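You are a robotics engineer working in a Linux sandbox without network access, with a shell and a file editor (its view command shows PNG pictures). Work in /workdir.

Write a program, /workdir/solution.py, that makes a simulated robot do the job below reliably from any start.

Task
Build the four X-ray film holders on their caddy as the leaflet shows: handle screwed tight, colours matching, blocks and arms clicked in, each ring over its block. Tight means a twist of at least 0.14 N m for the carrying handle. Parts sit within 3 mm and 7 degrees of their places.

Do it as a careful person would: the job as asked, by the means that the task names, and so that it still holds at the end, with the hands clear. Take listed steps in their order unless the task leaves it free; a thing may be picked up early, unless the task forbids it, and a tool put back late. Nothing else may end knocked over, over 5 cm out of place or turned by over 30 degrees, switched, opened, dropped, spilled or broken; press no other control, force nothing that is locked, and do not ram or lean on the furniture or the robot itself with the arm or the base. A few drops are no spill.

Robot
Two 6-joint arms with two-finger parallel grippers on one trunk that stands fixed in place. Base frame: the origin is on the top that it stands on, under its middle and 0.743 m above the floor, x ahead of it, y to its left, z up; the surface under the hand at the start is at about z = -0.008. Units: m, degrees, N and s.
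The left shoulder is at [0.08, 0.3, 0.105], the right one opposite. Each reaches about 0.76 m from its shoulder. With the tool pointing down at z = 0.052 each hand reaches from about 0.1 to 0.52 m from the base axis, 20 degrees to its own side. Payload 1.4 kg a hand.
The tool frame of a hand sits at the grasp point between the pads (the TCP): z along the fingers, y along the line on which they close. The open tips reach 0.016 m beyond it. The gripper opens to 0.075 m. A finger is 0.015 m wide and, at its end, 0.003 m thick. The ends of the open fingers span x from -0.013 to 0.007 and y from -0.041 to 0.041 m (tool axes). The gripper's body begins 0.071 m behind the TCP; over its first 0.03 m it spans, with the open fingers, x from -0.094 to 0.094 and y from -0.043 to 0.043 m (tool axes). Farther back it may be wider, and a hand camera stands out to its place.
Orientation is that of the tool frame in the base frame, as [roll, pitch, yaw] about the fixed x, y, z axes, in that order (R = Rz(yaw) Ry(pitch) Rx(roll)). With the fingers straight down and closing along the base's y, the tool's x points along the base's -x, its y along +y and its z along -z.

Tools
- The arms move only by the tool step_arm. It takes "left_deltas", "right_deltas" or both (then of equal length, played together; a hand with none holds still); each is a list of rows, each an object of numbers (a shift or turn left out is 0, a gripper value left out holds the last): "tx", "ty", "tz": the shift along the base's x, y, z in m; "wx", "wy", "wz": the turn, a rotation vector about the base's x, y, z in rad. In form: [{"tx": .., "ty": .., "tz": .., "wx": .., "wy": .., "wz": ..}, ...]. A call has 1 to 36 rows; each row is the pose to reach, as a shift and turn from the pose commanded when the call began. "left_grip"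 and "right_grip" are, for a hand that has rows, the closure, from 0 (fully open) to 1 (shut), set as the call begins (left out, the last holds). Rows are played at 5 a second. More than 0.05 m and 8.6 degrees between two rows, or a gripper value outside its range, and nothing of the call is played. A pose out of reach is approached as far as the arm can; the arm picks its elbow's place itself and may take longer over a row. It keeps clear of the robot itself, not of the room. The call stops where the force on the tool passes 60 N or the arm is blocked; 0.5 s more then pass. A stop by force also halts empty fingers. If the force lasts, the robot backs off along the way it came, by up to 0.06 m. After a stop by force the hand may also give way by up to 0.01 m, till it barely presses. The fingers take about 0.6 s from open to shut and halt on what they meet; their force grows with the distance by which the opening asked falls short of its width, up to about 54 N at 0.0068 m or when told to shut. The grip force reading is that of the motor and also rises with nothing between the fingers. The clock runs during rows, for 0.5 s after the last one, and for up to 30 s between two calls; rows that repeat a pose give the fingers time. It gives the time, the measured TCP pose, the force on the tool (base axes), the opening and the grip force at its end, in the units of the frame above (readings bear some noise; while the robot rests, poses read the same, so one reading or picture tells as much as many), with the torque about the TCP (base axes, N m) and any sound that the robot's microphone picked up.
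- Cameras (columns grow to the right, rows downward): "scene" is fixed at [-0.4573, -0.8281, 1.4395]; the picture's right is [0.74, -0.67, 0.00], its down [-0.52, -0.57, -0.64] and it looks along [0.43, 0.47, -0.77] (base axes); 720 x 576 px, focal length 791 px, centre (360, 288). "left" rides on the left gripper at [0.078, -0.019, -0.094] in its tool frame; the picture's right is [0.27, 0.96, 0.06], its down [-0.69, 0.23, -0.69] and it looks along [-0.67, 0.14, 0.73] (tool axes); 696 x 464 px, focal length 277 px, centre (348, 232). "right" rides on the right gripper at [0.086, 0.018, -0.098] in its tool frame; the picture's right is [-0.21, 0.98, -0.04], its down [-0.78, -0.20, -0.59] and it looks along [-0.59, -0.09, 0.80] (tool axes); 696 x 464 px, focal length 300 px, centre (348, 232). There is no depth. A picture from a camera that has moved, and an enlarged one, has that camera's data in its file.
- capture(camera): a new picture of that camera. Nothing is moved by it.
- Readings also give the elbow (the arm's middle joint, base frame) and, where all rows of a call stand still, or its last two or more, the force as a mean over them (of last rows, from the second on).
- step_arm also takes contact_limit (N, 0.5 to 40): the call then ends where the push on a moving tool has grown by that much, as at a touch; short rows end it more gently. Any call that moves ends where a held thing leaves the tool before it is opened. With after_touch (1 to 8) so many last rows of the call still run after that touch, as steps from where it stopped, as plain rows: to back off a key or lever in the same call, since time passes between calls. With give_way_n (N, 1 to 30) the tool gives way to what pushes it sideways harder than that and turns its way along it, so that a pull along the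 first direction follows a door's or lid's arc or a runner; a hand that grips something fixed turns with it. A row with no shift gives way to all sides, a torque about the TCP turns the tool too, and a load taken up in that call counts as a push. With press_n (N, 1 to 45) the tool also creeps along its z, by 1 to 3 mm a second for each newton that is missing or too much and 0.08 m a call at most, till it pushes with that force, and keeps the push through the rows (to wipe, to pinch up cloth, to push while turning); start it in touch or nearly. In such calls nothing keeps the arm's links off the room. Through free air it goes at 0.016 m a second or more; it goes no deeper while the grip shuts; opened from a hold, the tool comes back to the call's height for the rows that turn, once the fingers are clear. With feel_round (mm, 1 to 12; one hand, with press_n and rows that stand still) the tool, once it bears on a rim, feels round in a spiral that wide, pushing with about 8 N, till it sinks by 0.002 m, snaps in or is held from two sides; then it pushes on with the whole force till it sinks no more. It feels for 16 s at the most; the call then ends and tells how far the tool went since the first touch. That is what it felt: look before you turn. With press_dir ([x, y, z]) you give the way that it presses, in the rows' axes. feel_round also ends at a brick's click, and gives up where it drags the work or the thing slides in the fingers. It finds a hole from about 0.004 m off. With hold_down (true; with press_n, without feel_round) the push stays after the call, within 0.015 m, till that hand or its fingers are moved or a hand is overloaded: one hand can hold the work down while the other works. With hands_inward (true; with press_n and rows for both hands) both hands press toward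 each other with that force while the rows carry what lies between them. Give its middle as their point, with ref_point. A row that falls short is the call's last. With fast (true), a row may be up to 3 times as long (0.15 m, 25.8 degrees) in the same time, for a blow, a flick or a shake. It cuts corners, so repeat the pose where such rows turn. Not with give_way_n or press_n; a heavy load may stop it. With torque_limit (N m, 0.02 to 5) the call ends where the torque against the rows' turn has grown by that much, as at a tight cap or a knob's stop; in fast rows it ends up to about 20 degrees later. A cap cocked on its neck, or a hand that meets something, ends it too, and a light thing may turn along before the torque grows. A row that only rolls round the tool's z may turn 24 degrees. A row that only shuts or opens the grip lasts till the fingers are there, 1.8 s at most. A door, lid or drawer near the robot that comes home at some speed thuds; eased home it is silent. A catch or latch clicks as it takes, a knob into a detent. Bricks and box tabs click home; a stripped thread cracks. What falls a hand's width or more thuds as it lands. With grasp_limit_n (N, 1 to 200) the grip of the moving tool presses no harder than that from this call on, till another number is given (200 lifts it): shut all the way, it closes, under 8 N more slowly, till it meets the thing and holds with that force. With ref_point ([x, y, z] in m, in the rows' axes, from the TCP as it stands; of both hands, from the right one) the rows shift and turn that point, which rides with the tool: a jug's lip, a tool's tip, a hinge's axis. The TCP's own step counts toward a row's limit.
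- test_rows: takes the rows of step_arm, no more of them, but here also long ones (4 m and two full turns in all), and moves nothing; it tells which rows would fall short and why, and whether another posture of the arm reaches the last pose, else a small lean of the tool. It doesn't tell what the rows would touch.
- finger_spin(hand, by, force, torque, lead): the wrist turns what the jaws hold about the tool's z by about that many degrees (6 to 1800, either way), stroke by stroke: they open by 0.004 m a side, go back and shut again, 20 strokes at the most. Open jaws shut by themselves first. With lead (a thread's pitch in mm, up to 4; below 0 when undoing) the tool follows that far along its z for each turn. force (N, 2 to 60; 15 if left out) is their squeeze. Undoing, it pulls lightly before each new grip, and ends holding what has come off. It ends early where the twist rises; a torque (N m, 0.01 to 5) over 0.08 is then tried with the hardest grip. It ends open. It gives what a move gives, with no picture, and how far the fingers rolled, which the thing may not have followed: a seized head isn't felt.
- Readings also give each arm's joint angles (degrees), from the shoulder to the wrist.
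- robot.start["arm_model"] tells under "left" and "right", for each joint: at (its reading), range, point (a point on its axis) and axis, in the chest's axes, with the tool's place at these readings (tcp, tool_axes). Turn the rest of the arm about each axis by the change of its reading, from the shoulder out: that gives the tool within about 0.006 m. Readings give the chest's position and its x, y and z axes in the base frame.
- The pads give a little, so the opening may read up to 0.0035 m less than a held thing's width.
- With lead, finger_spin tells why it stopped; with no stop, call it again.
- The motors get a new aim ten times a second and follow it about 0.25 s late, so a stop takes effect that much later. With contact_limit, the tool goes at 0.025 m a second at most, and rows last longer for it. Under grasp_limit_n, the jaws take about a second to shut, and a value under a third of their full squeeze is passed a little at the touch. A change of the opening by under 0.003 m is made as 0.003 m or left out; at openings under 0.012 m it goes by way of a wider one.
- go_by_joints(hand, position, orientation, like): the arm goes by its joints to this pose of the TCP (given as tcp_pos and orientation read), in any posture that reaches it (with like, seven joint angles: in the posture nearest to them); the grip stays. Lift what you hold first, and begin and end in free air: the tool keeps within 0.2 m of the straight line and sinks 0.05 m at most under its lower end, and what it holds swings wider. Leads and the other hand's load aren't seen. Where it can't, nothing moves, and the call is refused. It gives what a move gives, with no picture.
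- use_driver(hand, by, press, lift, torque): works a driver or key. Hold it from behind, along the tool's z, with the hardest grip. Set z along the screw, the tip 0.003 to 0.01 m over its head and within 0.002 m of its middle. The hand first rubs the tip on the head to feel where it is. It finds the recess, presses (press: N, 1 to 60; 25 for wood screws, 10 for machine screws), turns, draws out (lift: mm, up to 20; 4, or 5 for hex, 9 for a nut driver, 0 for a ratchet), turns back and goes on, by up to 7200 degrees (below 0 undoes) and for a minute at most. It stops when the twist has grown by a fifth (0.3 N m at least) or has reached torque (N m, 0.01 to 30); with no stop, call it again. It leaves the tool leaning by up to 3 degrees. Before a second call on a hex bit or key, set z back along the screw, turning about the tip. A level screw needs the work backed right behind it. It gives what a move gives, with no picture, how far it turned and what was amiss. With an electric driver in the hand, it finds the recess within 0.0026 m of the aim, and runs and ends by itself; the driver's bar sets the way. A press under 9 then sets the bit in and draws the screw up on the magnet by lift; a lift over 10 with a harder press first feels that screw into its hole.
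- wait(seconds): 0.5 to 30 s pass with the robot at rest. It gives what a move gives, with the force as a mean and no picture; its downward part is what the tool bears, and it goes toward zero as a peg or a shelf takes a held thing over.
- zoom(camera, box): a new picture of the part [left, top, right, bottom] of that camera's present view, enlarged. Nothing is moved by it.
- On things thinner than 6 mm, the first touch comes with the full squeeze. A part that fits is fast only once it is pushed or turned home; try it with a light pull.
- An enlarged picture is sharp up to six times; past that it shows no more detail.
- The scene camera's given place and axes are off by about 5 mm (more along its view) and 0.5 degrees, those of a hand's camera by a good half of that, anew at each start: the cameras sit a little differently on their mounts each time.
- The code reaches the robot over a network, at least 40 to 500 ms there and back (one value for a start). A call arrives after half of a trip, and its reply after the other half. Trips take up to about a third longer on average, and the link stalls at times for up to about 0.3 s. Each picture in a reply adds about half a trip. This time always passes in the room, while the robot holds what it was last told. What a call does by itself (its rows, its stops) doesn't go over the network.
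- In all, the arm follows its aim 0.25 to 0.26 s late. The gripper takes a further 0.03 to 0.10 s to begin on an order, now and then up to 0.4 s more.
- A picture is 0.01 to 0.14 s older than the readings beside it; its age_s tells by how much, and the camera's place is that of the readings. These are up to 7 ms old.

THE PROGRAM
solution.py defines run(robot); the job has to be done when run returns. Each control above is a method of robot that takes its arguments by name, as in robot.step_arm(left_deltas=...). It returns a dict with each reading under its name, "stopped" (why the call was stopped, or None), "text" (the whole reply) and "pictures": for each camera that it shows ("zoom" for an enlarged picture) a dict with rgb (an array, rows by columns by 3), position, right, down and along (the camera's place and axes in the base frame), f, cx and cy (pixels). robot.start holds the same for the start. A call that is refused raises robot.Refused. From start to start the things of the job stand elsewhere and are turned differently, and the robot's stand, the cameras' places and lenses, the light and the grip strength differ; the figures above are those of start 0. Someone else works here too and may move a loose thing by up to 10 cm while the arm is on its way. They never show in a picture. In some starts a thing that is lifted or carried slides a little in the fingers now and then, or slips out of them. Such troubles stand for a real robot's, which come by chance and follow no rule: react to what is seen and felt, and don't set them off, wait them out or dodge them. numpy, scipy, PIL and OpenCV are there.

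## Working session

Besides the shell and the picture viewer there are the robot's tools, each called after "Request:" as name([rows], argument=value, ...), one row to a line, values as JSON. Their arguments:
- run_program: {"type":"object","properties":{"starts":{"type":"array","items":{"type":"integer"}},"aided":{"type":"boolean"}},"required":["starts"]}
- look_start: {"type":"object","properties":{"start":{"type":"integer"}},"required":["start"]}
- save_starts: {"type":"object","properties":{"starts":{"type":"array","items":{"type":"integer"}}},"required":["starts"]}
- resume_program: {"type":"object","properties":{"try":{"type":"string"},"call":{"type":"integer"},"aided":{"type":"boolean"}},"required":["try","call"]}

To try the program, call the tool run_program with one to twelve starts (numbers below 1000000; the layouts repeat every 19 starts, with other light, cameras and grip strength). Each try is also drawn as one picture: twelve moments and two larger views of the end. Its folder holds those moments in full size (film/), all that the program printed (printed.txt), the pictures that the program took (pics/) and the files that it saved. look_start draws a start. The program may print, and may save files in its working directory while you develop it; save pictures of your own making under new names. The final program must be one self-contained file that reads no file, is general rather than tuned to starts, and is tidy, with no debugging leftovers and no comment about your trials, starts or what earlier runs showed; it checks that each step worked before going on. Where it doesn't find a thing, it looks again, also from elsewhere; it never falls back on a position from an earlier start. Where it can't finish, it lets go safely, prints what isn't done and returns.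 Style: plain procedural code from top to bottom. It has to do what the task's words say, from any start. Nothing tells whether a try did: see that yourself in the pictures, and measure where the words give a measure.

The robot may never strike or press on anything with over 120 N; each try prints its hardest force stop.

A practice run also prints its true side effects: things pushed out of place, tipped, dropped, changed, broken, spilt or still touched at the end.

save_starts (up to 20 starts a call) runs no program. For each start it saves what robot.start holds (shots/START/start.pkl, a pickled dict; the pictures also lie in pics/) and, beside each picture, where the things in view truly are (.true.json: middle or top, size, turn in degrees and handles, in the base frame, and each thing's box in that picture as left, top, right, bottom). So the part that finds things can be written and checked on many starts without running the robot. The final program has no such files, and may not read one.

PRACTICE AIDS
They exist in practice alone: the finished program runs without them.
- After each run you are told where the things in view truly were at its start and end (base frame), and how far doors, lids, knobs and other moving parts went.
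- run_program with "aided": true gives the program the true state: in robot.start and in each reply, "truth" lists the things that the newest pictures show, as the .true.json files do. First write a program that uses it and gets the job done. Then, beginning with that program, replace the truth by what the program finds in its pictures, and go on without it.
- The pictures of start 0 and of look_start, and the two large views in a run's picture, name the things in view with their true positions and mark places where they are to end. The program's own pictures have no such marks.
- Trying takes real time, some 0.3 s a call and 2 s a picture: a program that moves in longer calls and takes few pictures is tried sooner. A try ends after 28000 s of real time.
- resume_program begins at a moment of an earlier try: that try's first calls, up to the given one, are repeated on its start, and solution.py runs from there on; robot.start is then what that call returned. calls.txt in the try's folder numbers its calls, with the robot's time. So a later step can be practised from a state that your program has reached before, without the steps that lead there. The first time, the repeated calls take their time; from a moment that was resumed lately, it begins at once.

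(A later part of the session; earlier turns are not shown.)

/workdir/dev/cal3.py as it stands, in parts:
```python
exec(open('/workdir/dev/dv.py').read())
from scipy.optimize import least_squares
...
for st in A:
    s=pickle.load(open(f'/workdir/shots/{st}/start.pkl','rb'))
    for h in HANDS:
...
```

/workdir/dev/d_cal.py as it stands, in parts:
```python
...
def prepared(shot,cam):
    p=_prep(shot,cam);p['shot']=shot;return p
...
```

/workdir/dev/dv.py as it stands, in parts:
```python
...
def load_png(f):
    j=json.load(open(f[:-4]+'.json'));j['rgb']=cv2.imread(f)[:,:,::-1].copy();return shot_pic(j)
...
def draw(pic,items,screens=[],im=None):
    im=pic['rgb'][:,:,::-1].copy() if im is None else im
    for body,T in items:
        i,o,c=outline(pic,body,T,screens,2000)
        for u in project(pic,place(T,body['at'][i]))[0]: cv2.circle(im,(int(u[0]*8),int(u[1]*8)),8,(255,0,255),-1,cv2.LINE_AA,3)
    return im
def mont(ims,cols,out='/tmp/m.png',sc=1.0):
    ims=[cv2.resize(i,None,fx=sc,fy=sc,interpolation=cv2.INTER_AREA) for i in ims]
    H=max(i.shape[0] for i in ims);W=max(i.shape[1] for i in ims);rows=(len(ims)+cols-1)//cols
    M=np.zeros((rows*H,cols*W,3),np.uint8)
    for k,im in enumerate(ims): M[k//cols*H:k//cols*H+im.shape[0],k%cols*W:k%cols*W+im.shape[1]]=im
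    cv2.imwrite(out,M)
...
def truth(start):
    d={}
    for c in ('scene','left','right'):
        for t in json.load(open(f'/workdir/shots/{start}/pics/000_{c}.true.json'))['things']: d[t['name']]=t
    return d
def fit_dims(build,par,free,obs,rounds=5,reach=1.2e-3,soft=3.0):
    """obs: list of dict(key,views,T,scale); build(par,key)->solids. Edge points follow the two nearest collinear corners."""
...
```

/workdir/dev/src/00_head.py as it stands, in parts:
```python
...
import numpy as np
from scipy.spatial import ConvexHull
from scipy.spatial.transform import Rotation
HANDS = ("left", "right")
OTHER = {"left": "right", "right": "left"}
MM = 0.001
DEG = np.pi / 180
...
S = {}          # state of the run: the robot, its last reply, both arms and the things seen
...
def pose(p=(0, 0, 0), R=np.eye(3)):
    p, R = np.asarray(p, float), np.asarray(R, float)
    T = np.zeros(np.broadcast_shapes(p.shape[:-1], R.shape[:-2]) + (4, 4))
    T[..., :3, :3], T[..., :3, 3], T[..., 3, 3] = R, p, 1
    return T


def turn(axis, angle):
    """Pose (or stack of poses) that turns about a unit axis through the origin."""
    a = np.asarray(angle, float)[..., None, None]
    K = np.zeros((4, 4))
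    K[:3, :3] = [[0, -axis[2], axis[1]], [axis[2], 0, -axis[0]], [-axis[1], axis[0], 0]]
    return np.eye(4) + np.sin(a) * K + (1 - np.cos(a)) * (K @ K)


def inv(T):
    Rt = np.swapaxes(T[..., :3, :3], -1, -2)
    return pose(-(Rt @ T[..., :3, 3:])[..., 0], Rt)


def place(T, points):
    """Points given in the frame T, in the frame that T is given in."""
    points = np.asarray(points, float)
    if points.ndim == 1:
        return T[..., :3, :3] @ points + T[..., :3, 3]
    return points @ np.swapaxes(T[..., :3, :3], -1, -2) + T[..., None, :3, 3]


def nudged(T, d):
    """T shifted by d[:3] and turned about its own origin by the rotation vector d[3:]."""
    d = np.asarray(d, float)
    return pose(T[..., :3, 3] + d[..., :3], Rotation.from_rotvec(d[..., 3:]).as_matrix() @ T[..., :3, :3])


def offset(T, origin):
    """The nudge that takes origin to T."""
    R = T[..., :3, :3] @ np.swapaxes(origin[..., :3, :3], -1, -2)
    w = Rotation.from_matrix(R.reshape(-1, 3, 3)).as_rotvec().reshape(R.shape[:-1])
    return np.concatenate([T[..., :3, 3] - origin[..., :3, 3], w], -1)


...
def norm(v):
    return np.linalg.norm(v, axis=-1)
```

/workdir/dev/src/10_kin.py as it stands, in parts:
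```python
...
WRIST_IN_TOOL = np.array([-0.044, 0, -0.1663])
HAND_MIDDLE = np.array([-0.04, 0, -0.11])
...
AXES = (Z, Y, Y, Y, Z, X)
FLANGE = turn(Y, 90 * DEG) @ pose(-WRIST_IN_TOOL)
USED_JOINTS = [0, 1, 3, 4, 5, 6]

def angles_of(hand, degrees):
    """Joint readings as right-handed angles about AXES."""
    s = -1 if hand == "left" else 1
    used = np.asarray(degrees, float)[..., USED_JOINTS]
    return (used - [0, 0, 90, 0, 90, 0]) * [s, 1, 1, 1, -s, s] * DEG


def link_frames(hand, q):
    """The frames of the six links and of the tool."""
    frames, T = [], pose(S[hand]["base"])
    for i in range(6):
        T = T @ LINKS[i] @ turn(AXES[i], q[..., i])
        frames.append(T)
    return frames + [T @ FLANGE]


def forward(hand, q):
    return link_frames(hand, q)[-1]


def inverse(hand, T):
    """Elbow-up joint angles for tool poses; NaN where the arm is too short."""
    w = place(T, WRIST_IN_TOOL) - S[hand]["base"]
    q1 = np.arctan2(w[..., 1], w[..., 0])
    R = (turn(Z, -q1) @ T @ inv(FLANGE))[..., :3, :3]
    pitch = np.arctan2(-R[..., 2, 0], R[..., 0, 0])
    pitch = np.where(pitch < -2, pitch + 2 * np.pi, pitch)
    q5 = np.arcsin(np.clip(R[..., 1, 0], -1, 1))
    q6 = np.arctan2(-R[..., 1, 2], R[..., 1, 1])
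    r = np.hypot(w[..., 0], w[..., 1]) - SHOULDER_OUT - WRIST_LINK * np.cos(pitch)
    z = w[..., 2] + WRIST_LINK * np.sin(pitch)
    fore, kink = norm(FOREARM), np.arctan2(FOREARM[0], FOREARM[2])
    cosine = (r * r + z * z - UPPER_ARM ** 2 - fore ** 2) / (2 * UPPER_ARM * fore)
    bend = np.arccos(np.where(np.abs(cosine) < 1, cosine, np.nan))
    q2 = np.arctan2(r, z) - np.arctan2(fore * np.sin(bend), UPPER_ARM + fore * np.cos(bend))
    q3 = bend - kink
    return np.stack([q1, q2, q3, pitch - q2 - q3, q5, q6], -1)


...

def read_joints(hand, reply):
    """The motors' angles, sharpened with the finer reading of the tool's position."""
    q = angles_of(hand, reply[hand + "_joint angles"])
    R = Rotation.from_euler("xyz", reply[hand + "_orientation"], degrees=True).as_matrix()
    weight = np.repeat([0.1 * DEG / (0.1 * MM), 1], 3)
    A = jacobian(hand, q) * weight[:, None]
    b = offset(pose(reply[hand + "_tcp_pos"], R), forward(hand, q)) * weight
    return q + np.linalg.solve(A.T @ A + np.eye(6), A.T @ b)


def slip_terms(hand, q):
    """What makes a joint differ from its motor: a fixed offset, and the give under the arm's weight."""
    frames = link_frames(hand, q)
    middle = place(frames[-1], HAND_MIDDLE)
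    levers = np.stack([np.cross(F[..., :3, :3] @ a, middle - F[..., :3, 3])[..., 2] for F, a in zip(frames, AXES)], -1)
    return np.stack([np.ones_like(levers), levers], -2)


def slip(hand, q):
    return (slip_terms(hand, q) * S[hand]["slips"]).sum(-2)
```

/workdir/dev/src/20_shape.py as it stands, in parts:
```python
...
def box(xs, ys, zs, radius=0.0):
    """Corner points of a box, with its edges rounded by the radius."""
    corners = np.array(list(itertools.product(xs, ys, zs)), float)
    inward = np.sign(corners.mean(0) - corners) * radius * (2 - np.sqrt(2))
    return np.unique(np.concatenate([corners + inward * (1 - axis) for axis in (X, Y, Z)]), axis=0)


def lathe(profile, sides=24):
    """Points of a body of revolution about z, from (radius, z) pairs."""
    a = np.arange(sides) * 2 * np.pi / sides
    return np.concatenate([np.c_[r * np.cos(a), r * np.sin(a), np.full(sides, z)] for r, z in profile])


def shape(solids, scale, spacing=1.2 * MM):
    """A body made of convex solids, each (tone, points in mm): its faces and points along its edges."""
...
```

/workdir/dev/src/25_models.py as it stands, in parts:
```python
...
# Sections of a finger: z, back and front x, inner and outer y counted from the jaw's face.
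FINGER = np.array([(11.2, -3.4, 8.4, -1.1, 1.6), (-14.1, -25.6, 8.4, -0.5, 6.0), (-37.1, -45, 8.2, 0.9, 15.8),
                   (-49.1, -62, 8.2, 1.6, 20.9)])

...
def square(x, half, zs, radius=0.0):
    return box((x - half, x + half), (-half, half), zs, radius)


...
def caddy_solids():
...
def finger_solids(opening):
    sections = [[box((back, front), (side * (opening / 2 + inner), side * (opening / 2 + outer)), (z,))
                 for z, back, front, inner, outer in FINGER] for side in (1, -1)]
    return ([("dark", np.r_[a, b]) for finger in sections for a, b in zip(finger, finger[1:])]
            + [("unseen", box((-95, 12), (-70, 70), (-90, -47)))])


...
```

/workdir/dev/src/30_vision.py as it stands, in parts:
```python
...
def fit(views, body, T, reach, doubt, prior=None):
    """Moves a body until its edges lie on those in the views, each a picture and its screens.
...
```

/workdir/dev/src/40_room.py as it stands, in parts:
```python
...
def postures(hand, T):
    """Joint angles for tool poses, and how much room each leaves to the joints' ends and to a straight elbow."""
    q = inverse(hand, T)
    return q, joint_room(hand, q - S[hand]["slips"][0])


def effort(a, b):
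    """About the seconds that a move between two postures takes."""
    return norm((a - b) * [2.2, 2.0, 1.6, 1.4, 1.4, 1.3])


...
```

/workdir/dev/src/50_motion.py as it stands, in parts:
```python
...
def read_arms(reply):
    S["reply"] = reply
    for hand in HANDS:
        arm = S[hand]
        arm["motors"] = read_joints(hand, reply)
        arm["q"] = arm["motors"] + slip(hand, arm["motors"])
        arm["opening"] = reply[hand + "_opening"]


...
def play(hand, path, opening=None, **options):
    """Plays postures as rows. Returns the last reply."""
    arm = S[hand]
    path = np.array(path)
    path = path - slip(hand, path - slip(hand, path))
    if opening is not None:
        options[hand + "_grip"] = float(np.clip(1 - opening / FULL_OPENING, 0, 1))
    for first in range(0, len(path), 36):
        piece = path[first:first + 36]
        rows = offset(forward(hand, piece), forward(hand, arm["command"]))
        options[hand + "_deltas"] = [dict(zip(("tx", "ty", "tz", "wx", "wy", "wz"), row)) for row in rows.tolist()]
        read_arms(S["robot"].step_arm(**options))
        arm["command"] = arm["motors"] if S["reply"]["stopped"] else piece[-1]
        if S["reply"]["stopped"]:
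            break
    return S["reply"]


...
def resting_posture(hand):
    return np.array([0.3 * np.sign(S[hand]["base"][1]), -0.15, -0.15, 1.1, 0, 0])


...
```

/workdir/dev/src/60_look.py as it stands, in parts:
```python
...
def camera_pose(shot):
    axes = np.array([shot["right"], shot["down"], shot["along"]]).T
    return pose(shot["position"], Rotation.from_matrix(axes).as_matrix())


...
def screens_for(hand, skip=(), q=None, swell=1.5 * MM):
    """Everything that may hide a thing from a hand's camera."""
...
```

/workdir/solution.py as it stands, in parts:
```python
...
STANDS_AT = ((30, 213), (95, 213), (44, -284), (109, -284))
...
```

View /tmp/m.png

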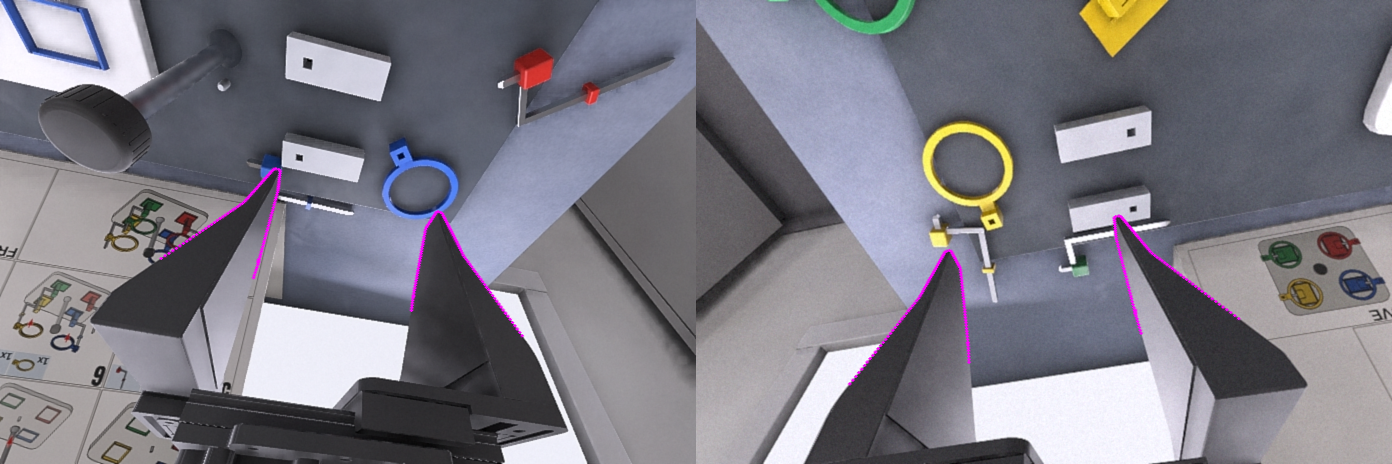

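```bash
cd /workdir/dev; python3 - <<'E'
p='src/10_kin.py';s=open(p).read()
s=s.replace('frames, T = [], pose(S[hand]["base"])','frames, T = [], S[hand]["base"]')
s=s.replace('''    w = place(T, WRIST_IN_TOOL) - S[hand]["base"]
''','''    T = inv(S[hand]["base"]) @ T
    w = place(T, WRIST_IN_TOOL)
''')
s=s.replace('''def read_joints(''','''def pose_as_read(hand, motors):
    """The tool's pose as the robot itself reckons it."""
    return S[hand]["nominal base"] @ inv(S[hand]["base"]) @ forward(hand, motors)


def read_joints(''').replace('''R), forward(hand, q)) * weight''','''R), pose_as_read(hand, q)) * weight''')
s=s[:s.index('def slip_terms')]+'''def slip(hand, q):
    """How far the joints differ from their motors: by fixed offsets, and by give and play under the arm's weight."""
    frames = link_frames(hand, q)
    middle = place(frames[-1], HAND_MIDDLE)
    levers = np.stack([np.cross(F[..., :3, :3] @ a, middle - F[..., :3, 3])[..., 2] for F, a in zip(frames, AXES)], -1)
    return S[hand]["offsets"] + S[hand]["give"] * levers - WEIGHT_PLAY * np.tanh(levers / 0.01)


'''
s=s.replace('''USED_JOINTS = ''','''WEIGHT_PLAY = np.array([0, 0, 0, 0.1, 0.17, 0]) * DEG
BACKLASH = np.array([0.14, 0.03, 0, 0.01, 0.04, 0.02]) * DEG
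USED_JOINTS = ''',1)
open(p,'w').write(s)
p='src/40_room.py';s=open(p).read()
s=s.replace('S[hand]["slips"][0]','S[hand]["offsets"]')
open(p,'w').write(s)
p='src/25_models.py';s=open(p).read()
s=s.replace('''[(11.2, -3.4, 8.4, -1.1, 1.6), (-14.1, -25.6, 8.4, -0.5, 6.0), (-37.1, -45, 8.2, 0.9, 15.8),
                   (-49.1, -62, 8.2, 1.6, 20.9)]''','''[(12.8, -4.3, 7.2, -0.7, 1.9), (-12.9, -26.8, 7.1, -0.2, 6.5), (-37.1, -45.4, 7.2, 1.5, 16.5),
                   (-49.1, -62, 7.2, 1.6, 21.5)]''')
open(p,'w').write(s)
p='src/50_motion.py';s=open(p).read()
s=s.replace('''slip(hand, arm["motors"])
''','''slip(hand, arm["motors"]) - BACKLASH * arm["heading"]
''',1)
s=s.replace('''        rows = offset(forward(hand, piece), forward(hand, arm["command"]))
''','''        rows = offset(pose_as_read(hand, piece), pose_as_read(hand, arm["command"]))
        for step in np.diff(np.r_[[arm["command"]], piece], axis=0):
            arm["heading"] = np.clip(arm["heading"] + step / (0.5 * DEG), -1, 1)
''')
open(p,'w').write(s)
E
cat > src/65_calib.py <<'E'
# ---------------------------------------------------------------- calibration

# Rows: nudge of the arm's foot, nudge of the camera, joint offsets, joint give per metre of lever.
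ARM_USUAL = np.array([[0, 0, -MM, 0, -0.85 * DEG, 0], [0] * 6, [0, 0, 0.5 * DEG, 0, 0, 0],
                      np.array([0, -1.6, 0.2, -3, -3, 0]) * DEG])
ARM_DOUBT = np.array([[10 * MM, 3 * MM, 2 * MM, 0.3 * DEG, 0.5 * DEG, 0], [2 * MM, 2 * MM, 4 * MM] + [0.3 * DEG] * 3,
                      np.array([0.6, 0.4, 0.5, 2.5, 1.2, 2]) * DEG, np.array([0, 0.5, 0.8, 1.1, 2, 0.5]) * DEG])
USUAL_SCALE, SCALE_DOUBT = 0.97, 0.04


def whitening(information, shift, swing):
    """The matrix that turns a pose's error into independent errors of size one."""
    spread = np.linalg.inv(information + np.eye(6)) + np.diag(np.repeat([shift, swing], 3) ** 2)
    return np.linalg.inv(np.linalg.cholesky(spread))


def set_arm_errors(hand, values):
    foot, camera, offsets, give = ARM_USUAL + ARM_DOUBT * values.reshape(4, 6)
    arm = S[hand]
    arm.update(base=nudged(arm["nominal base"], foot), mount=nudged(arm["nominal mount"], camera),
               offsets=offsets, give=give)


def set_up_arm(hand, start):
    """Reads the arm's build, and finds its fingers in the first picture."""
    model, shot = start["arm_model"][hand], start["pictures"][hand]
    foot = pose(np.add(start["chest position"], [*model["point"][0][:2], model["point"][1][2]]))
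    limits = np.sort(angles_of(hand, np.array(model["range"]).T), 0)
    useful = np.array([[-125, -180, -62, -180, -75, -180], [125, 180, 180, 180, 75, 180]]) * DEG
    S[hand] = {"nominal base": foot, "base": foot, "limits": np.clip(limits, *useful), "held": None,
               "heading": np.zeros(6)}
    motors = read_joints(hand, start)
    picture = prepared(shot, inv(pose_as_read(hand, motors)) @ camera_pose(shot))
    fingers = shape(finger_solids(start[hand + "_opening"] / MM), 1.0)
    fits = [fit([(picture, [])], fingers, pose(shift * MM), 5 * MM, [3 * MM] * 3 + [0.003] * 3, pose())
            for shift in np.array([(0, 0, 0), (3, 0, 3), (-3, 0, -3), (0, 4, 0), (0, -4, 0)])]
    T, share, information = max(fits, key=lambda found: found[1])
    S[hand].update({"nominal mount": picture["camera"], "command": motors,
                    "lens": {key: picture[key] for key in ("f", "centre", "size")},
                    "fingers seen": (inv(picture["camera"]) @ T, whitening(information * (share > 0.85), 0.4 * MM, 0.1))})
    set_arm_errors(hand, np.zeros(24))


def sighting(hand, picture, T, information):
    arm = S[hand]
    return dict(hand=hand, motors=arm["motors"] - BACKLASH * arm["heading"], scale=S["scale"],
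                seen=inv(picture["camera"]) @ T, weights=whitening(information, 0.35 * MM, 0.07 * DEG))


def calibrate(sightings, caddy):
    """Sets both arms' errors so that all sightings agree. Returns the caddy's pose, the kit's scale and the worst misfit."""
    def caddy_and_scale(values):
        return nudged(caddy, np.r_[values[48:51], 0, 0, values[51]]), USUAL_SCALE + SCALE_DOUBT * values[52]

    def misfits(values):
        T, scale = caddy_and_scale(values)
        rows = [values]
        for hand, errors in zip(HANDS, values[:48].reshape(2, 24)):
            set_arm_errors(hand, errors)
            seen, weights = S[hand]["fingers seen"]
            rows.append(weights @ offset(S[hand]["mount"] @ seen, pose()))
            own = [s for s in sightings if s["hand"] == hand]
            if own:
                motors, seen, weights, scales = (np.array([s[k] for s in own]) for k in ("motors", "seen", "weights", "scale"))
                seen[:, :3, 3] *= scale / scales[:, None]
                found = forward(hand, motors + slip(hand, motors)) @ S[hand]["mount"] @ seen
                rows.append(np.einsum("nij,nj->ni", weights, offset(found, T)).ravel())
        return np.concatenate(rows)

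    values = least_squares(misfits, np.zeros(53), method="lm", xtol=1e-5).x
    worst = np.abs(misfits(values)).max()
    return (*caddy_and_scale(values), worst)


E
sed -i 's/^from scipy.spatial import ConvexHull/from scipy.optimize import least_squares\nfrom scipy.spatial import ConvexHull/' src/00_head.py
cat > /tmp/a.py <<'E'
exec(open('/workdir/dev/dv.py').read())
A=pickle.load(open('cal.pkl','rb'));U=np.repeat([1000,57.3],3)
for k in (1,3,6,8,26):
  for st,D in A.items():
    s=pickle.load(open(f'/workdir/shots/{st}/start.pkl','rb'));S['scale']=D['s'];al=[];use=[]
    for h in HANDS:
        set_up_arm(h,s);L=[]
        for e in D['LOG']:
            if e['h']==h:
                S[h].update(motors=e['motors'],heading=np.sign(e['motors']-e['before']));L.append(sighting(h,dict(camera=e['cam']),e['T'],e['I']))
        ch=[0]
        while len(ch)<k: ch.append(int(np.argmax([min(effort(a['motors'],L[i]['motors']) for i in ch) for a in L])))
        use+=[L[i] for i in ch];al+=L
    t=time.time();T,sc,w=calibrate(use,pose([.33,.05,.014]));t=time.time()-t
    r=[]
    for a in al:
        h=a['hand'];se=a['seen'].copy();se[:3,3]*=sc/a['scale'];r.append(offset(forward(h,a['motors']+slip(h,a['motors']))@S[h]['mount']@se,T)*U)
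    print(k,st,'scale err %.2f%%'%(100*(sc/D['s']-1)),'caddy',(offset(T,D['C'])*U)[[0,1,2,5]],'rms',np.sqrt((np.array(r)**2).mean(0)),'worst %.1f t %.2f'%(w,t))
E
python3 /tmp/a.py
```

```text
1 0 scale err 1.06% caddy [ 8.97  0.09 -1.94 -0.47] rms [2.01 1.61 1.34 0.48 0.44 0.27] worst 1.3 t 0.22
1 3 scale err -0.32% caddy [ 4.32 -0.6  -0.71 -1.01] rms [0.53 0.79 0.73 0.26 0.41 0.11] worst 0.8 t 0.26
1 8 scale err 0.91% caddy [-9.33  0.43 -2.22  0.88] rms [2.78 1.5  1.74 0.32 0.43 0.18] worst 1.2 t 0.26
1 14 scale err -0.97% caddy [-9.79 -0.79  1.74  0.4 ] rms [1.29 1.12 1.04 0.23 0.29 0.11] worst 1.0 t 0.21
3 0 scale err 0.30% caddy [ 6.16 -0.46 -0.41 -0.19] rms [0.38 0.55 0.49 0.09 0.09 0.07] worst 1.7 t 0.26
3 3 scale err -0.09% caddy [ 5.4  -0.28 -1.98 -0.41] rms [0.54 0.46 0.31 0.1  0.08 0.06] worst 0.9 t 0.32
3 8 scale err -0.19% caddy [-11.3    0.28   0.81   0.36] rms [0.76 0.59 0.49 0.21 0.18 0.11] worst 1.9 t 0.37
3 14 scale err -0.11% caddy [-10.6    0.79   0.67   0.61] rms [0.53 0.58 0.34 0.1  0.1  0.08] worst 1.1 t 0.27
6 0 scale err 0.17% caddy [ 6.59 -0.23 -0.18 -0.14] rms [0.35 0.47 0.43 0.09 0.07 0.06] worst 1.8 t 0.28
6 3 scale err -0.09% caddy [ 5.22 -0.47 -1.15 -0.49] rms [0.37 0.41 0.3  0.1  0.08 0.05] worst 1.3 t 0.37
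6 8 scale err -0.10% caddy [-10.49   0.26   0.05   0.34] rms [0.43 0.48 0.47 0.11 0.12 0.09] worst 3.7 t 0.37
6 14 scale err -0.12% caddy [-10.61   0.41   0.62   0.69] rms [0.41 0.5  0.32 0.1  0.1  0.09] worst 1.4 t 0.32
8 0 scale err 0.10% caddy [ 6.69 -0.32 -0.6  -0.12] rms [0.29 0.45 0.44 0.09 0.07 0.06] worst 1.8 t 0.27
8 3 scale err -0.08% caddy [ 5.06 -0.44 -0.82 -0.49] rms [0.36 0.39 0.31 0.11 0.08 0.05] worst 1.2 t 0.37
8 8 scale err -0.09% caddy [-10.66   0.22  -0.1    0.29] rms [0.42 0.46 0.48 0.1  0.11 0.08] worst 4.0 t 0.37
8 14 scale err -0.09% caddy [-10.2    0.53   0.33   0.63] rms [0.42 0.47 0.35 0.09 0.09 0.08] worst 2.4 t 0.33
26 0 scale err -0.05% caddy [ 6.57 -0.57 -0.98 -0.11] rms [0.26 0.34 0.35 0.08 0.06 0.06] worst 3.9 t 0.38
26 3 scale err -0.20% caddy [ 4.35 -0.51 -0.15 -0.5 ] rms [0.28 0.32 0.29 0.09 0.07 0.05] worst 2.8 t 0.49
26 8 scale err -0.05% caddy [-11.36  -0.21   0.69   0.2 ] rms [0.4  0.38 0.39 0.09 0.07 0.08] worst 5.3 t 0.48
26 14 scale err -0.08% caddy [-10.04   0.49   0.55   0.58] rms [0.36 0.4  0.27 0.08 0.08 0.07] worst 2.9 t 0.38
```

```bash
cd /workdir/dev
cat > wide.py <<'E'
exec(open('/workdir/dev/dv.py').read())
A=pickle.load(open('/workdir/dev/cal.pkl','rb'));U=np.repeat([1000,57.3],3)
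def load_wide(st,step=1):
    D=A[st];s=pickle.load(open(f'/workdir/shots/{st}/start.pkl','rb'));S['scale']=D['s'];L=[];S['things']={}
    for h in HANDS: set_up_arm(h,s)
    for e in D['LOG']:
        h=e['h'];S[h].update(motors=e['motors'],heading=np.sign(e['motors']-e['before']));L.append(sighting(h,dict(camera=e['cam']),e['T'],e['I']))
    C,sc,w=calibrate(L,pose([.33,.05,.014]));S['scale']=sc
    fs=[f for f in sorted(glob.glob(f'/workdir/runs/011_start{st}/pics/*t.png')) if '000_' not in f];pos=np.array([json.load(open(f[:-4]+'.json'))['position'] for f in fs]);V=[]
    for e,a in list(zip(D['LOG'],L))[::step]:
        h=e['h'];q=a['motors']+slip(h,a['motors']);pic=load_png(fs[norm(pos-e['cam'][:3,3]).argmin()]);pic['camera']=forward(h,q)@S[h]['mount']
        S[h].update(q=q,opening=.075);S[OTHER[h]]['q']=resting_posture(OTHER[h]);pic.update(h=h,q=q);V.append((pic,screens_for(h)))
    return C,V,C@inv(D['C'])
E
sed -i 's/np.sign(S\[hand\]\["base"\]\[1\])/np.sign(S[hand]["base"][1, 3])/' src/50_motion.py
cat > dims5.py <<'E'
exec(open('/workdir/dev/wide.py').read())
def build(p,key):
    if key=='leaf': return [('white',box((0,1),(-p['lw'],p['lw']),(0,p['ll'])))]
    s=[('dark',box((-150,150),(p['by']-400,p['by']+400),(p['bz']-p['bt'],p['bz']))),('white',[p['px'],p['py'],p['bz']]+lathe([(p['pr'],0),(p['pr'],p['ph'])],8))]
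    for i in range(4):
        k=1 if i<2 else -1;o=np.array([p['x%d'%i],p['y%d'%i],p['sz']])
        s+=[('white',o+box((-p['sw'],p['sw']),(-k*p['sa'],k*p['sb']),(-p['sh'],0))),('steel',o+square(0,p['hw'],(-.01,.01)))]
    return s
par=dict(lw=210,ll=306,by=-28,bz=-14,bt=8,px=58,py=151,pr=2.5,ph=10,sz=1,sw=12,sa=14,sb=54,sh=15,hw=2.9)
for i,(x,y) in enumerate(STANDS_AT): par['x%d'%i]=x;par['y%d'%i]=y
ims=[]
for st in (0,3,8,14):
    C,V,G=load_wide(st,2);p=dict(par);V=[(a,b+[(shape(caddy_solids(),S['scale']),C,.001)]) for a,b in V]
    o=dict(key='b',views=V,T=C,prior=C,doubt=[1e-6]*6,scale=S['scale'])
    fit_dims(build,p,[k for k in par if k[0]!='l'],[o],6,reach=2.5e-3)
    T=C@pose([.167,-.03,-.021])@turn(Y,30*DEG);b=shape(build(p,'leaf'),1);d=[.01,.05,.002,.001,.03,.03]
    r=[fit(V,b,T@pose([0,y,0]),.02,d,T) for y in (-.03,0,.03)];T=max(r,key=lambda x:x[1])[0];o2=dict(key='leaf',views=V,T=T,prior=T,doubt=d,scale=1)
    fit_dims(build,p,['lw','ll'],[o2],5,reach=4e-3);print(offset(inv(C)@o2['T'],pose())*U,[x[1] for x in r])
    ims.append(draw(V[1][0],[(o['body'],C),(o2['body'],o2['T'])],V[1][1]))
mont(ims,2)
E
python3 dims5.py | sed 's/([0-9.]*)//g'
```

```text
by=-28.15 bz=-15.01 bt=10.01 px=61.25 py=151.37 pr=2.09 ph=11.79 sz=0.09 sw=11.98 sa=13.73 sb=52.26 sh=14.67 hw=3.03 x0=30.63 y0=212.50 x1=100.67 y1=212.43 x2=45.51 y2=-281.35 x3=110.68 y3=-281.34
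rms [0.5] q [0.9]
lw=204.90 ll=292.67
rms [0.39] q [0.83]
[166.96 -22.82 -16.78  -0.22  30.88   0.82] [np.float64, np.float64, np.float64]
by=-28.04 bz=-15.19 bt=9.74 px=60.08 py=151.63 pr=2.44 ph=12.07 sz=0.95 sw=11.88 sa=13.59 sb=52.06 sh=15.03 hw=2.83 x0=30.26 y0=211.90 x1=99.53 y1=212.14 x2=45.24 y2=-279.39 x3=109.55 y3=-280.15
rms [0.51] q [0.81]
lw=205.76 ll=299.11
rms [0.43] q [0.72]
[158.15 -21.26 -17.07  -0.17  32.98  -0.32] [np.float64, np.float64, np.float64]
by=-30.58 bz=-11.03 bt=-0.22 px=56.19 py=150.35 pr=2.62 ph=5.40 sz=0.06 sw=11.99 sa=11.70 sb=52.94 sh=14.67 hw=3.24 x0=30.55 y0=212.13 x1=100.53 y1=212.13 x2=45.55 y2=-279.10 x3=110.63 y3=-280.33
rms [0.54] q [0.8]
lw=205.78 ll=291.96
rms [0.44] q [0.84]
[159.03 -32.96 -18.42   0.02  30.08   0.02] [np.float64, np.float64, np.float64]
by=-27.98 bz=-15.45 bt=8.93 px=61.42 py=152.28 pr=2.36 ph=10.63 sz=-0.05 sw=12.05 sa=14.26 sb=51.69 sh=14.50 hw=2.79 x0=30.42 y0=212.84 x1=100.46 y1=213.11 x2=45.39 y2=-281.29 x3=110.54 y3=-285.27
rms [0.53] q [0.88]
lw=205.81 ll=308.32
rms [0.51] q [0.83]
[163.95 -43.27 -17.86   0.    30.11   0.09] [np.float64, np.float64, np.float64]
```

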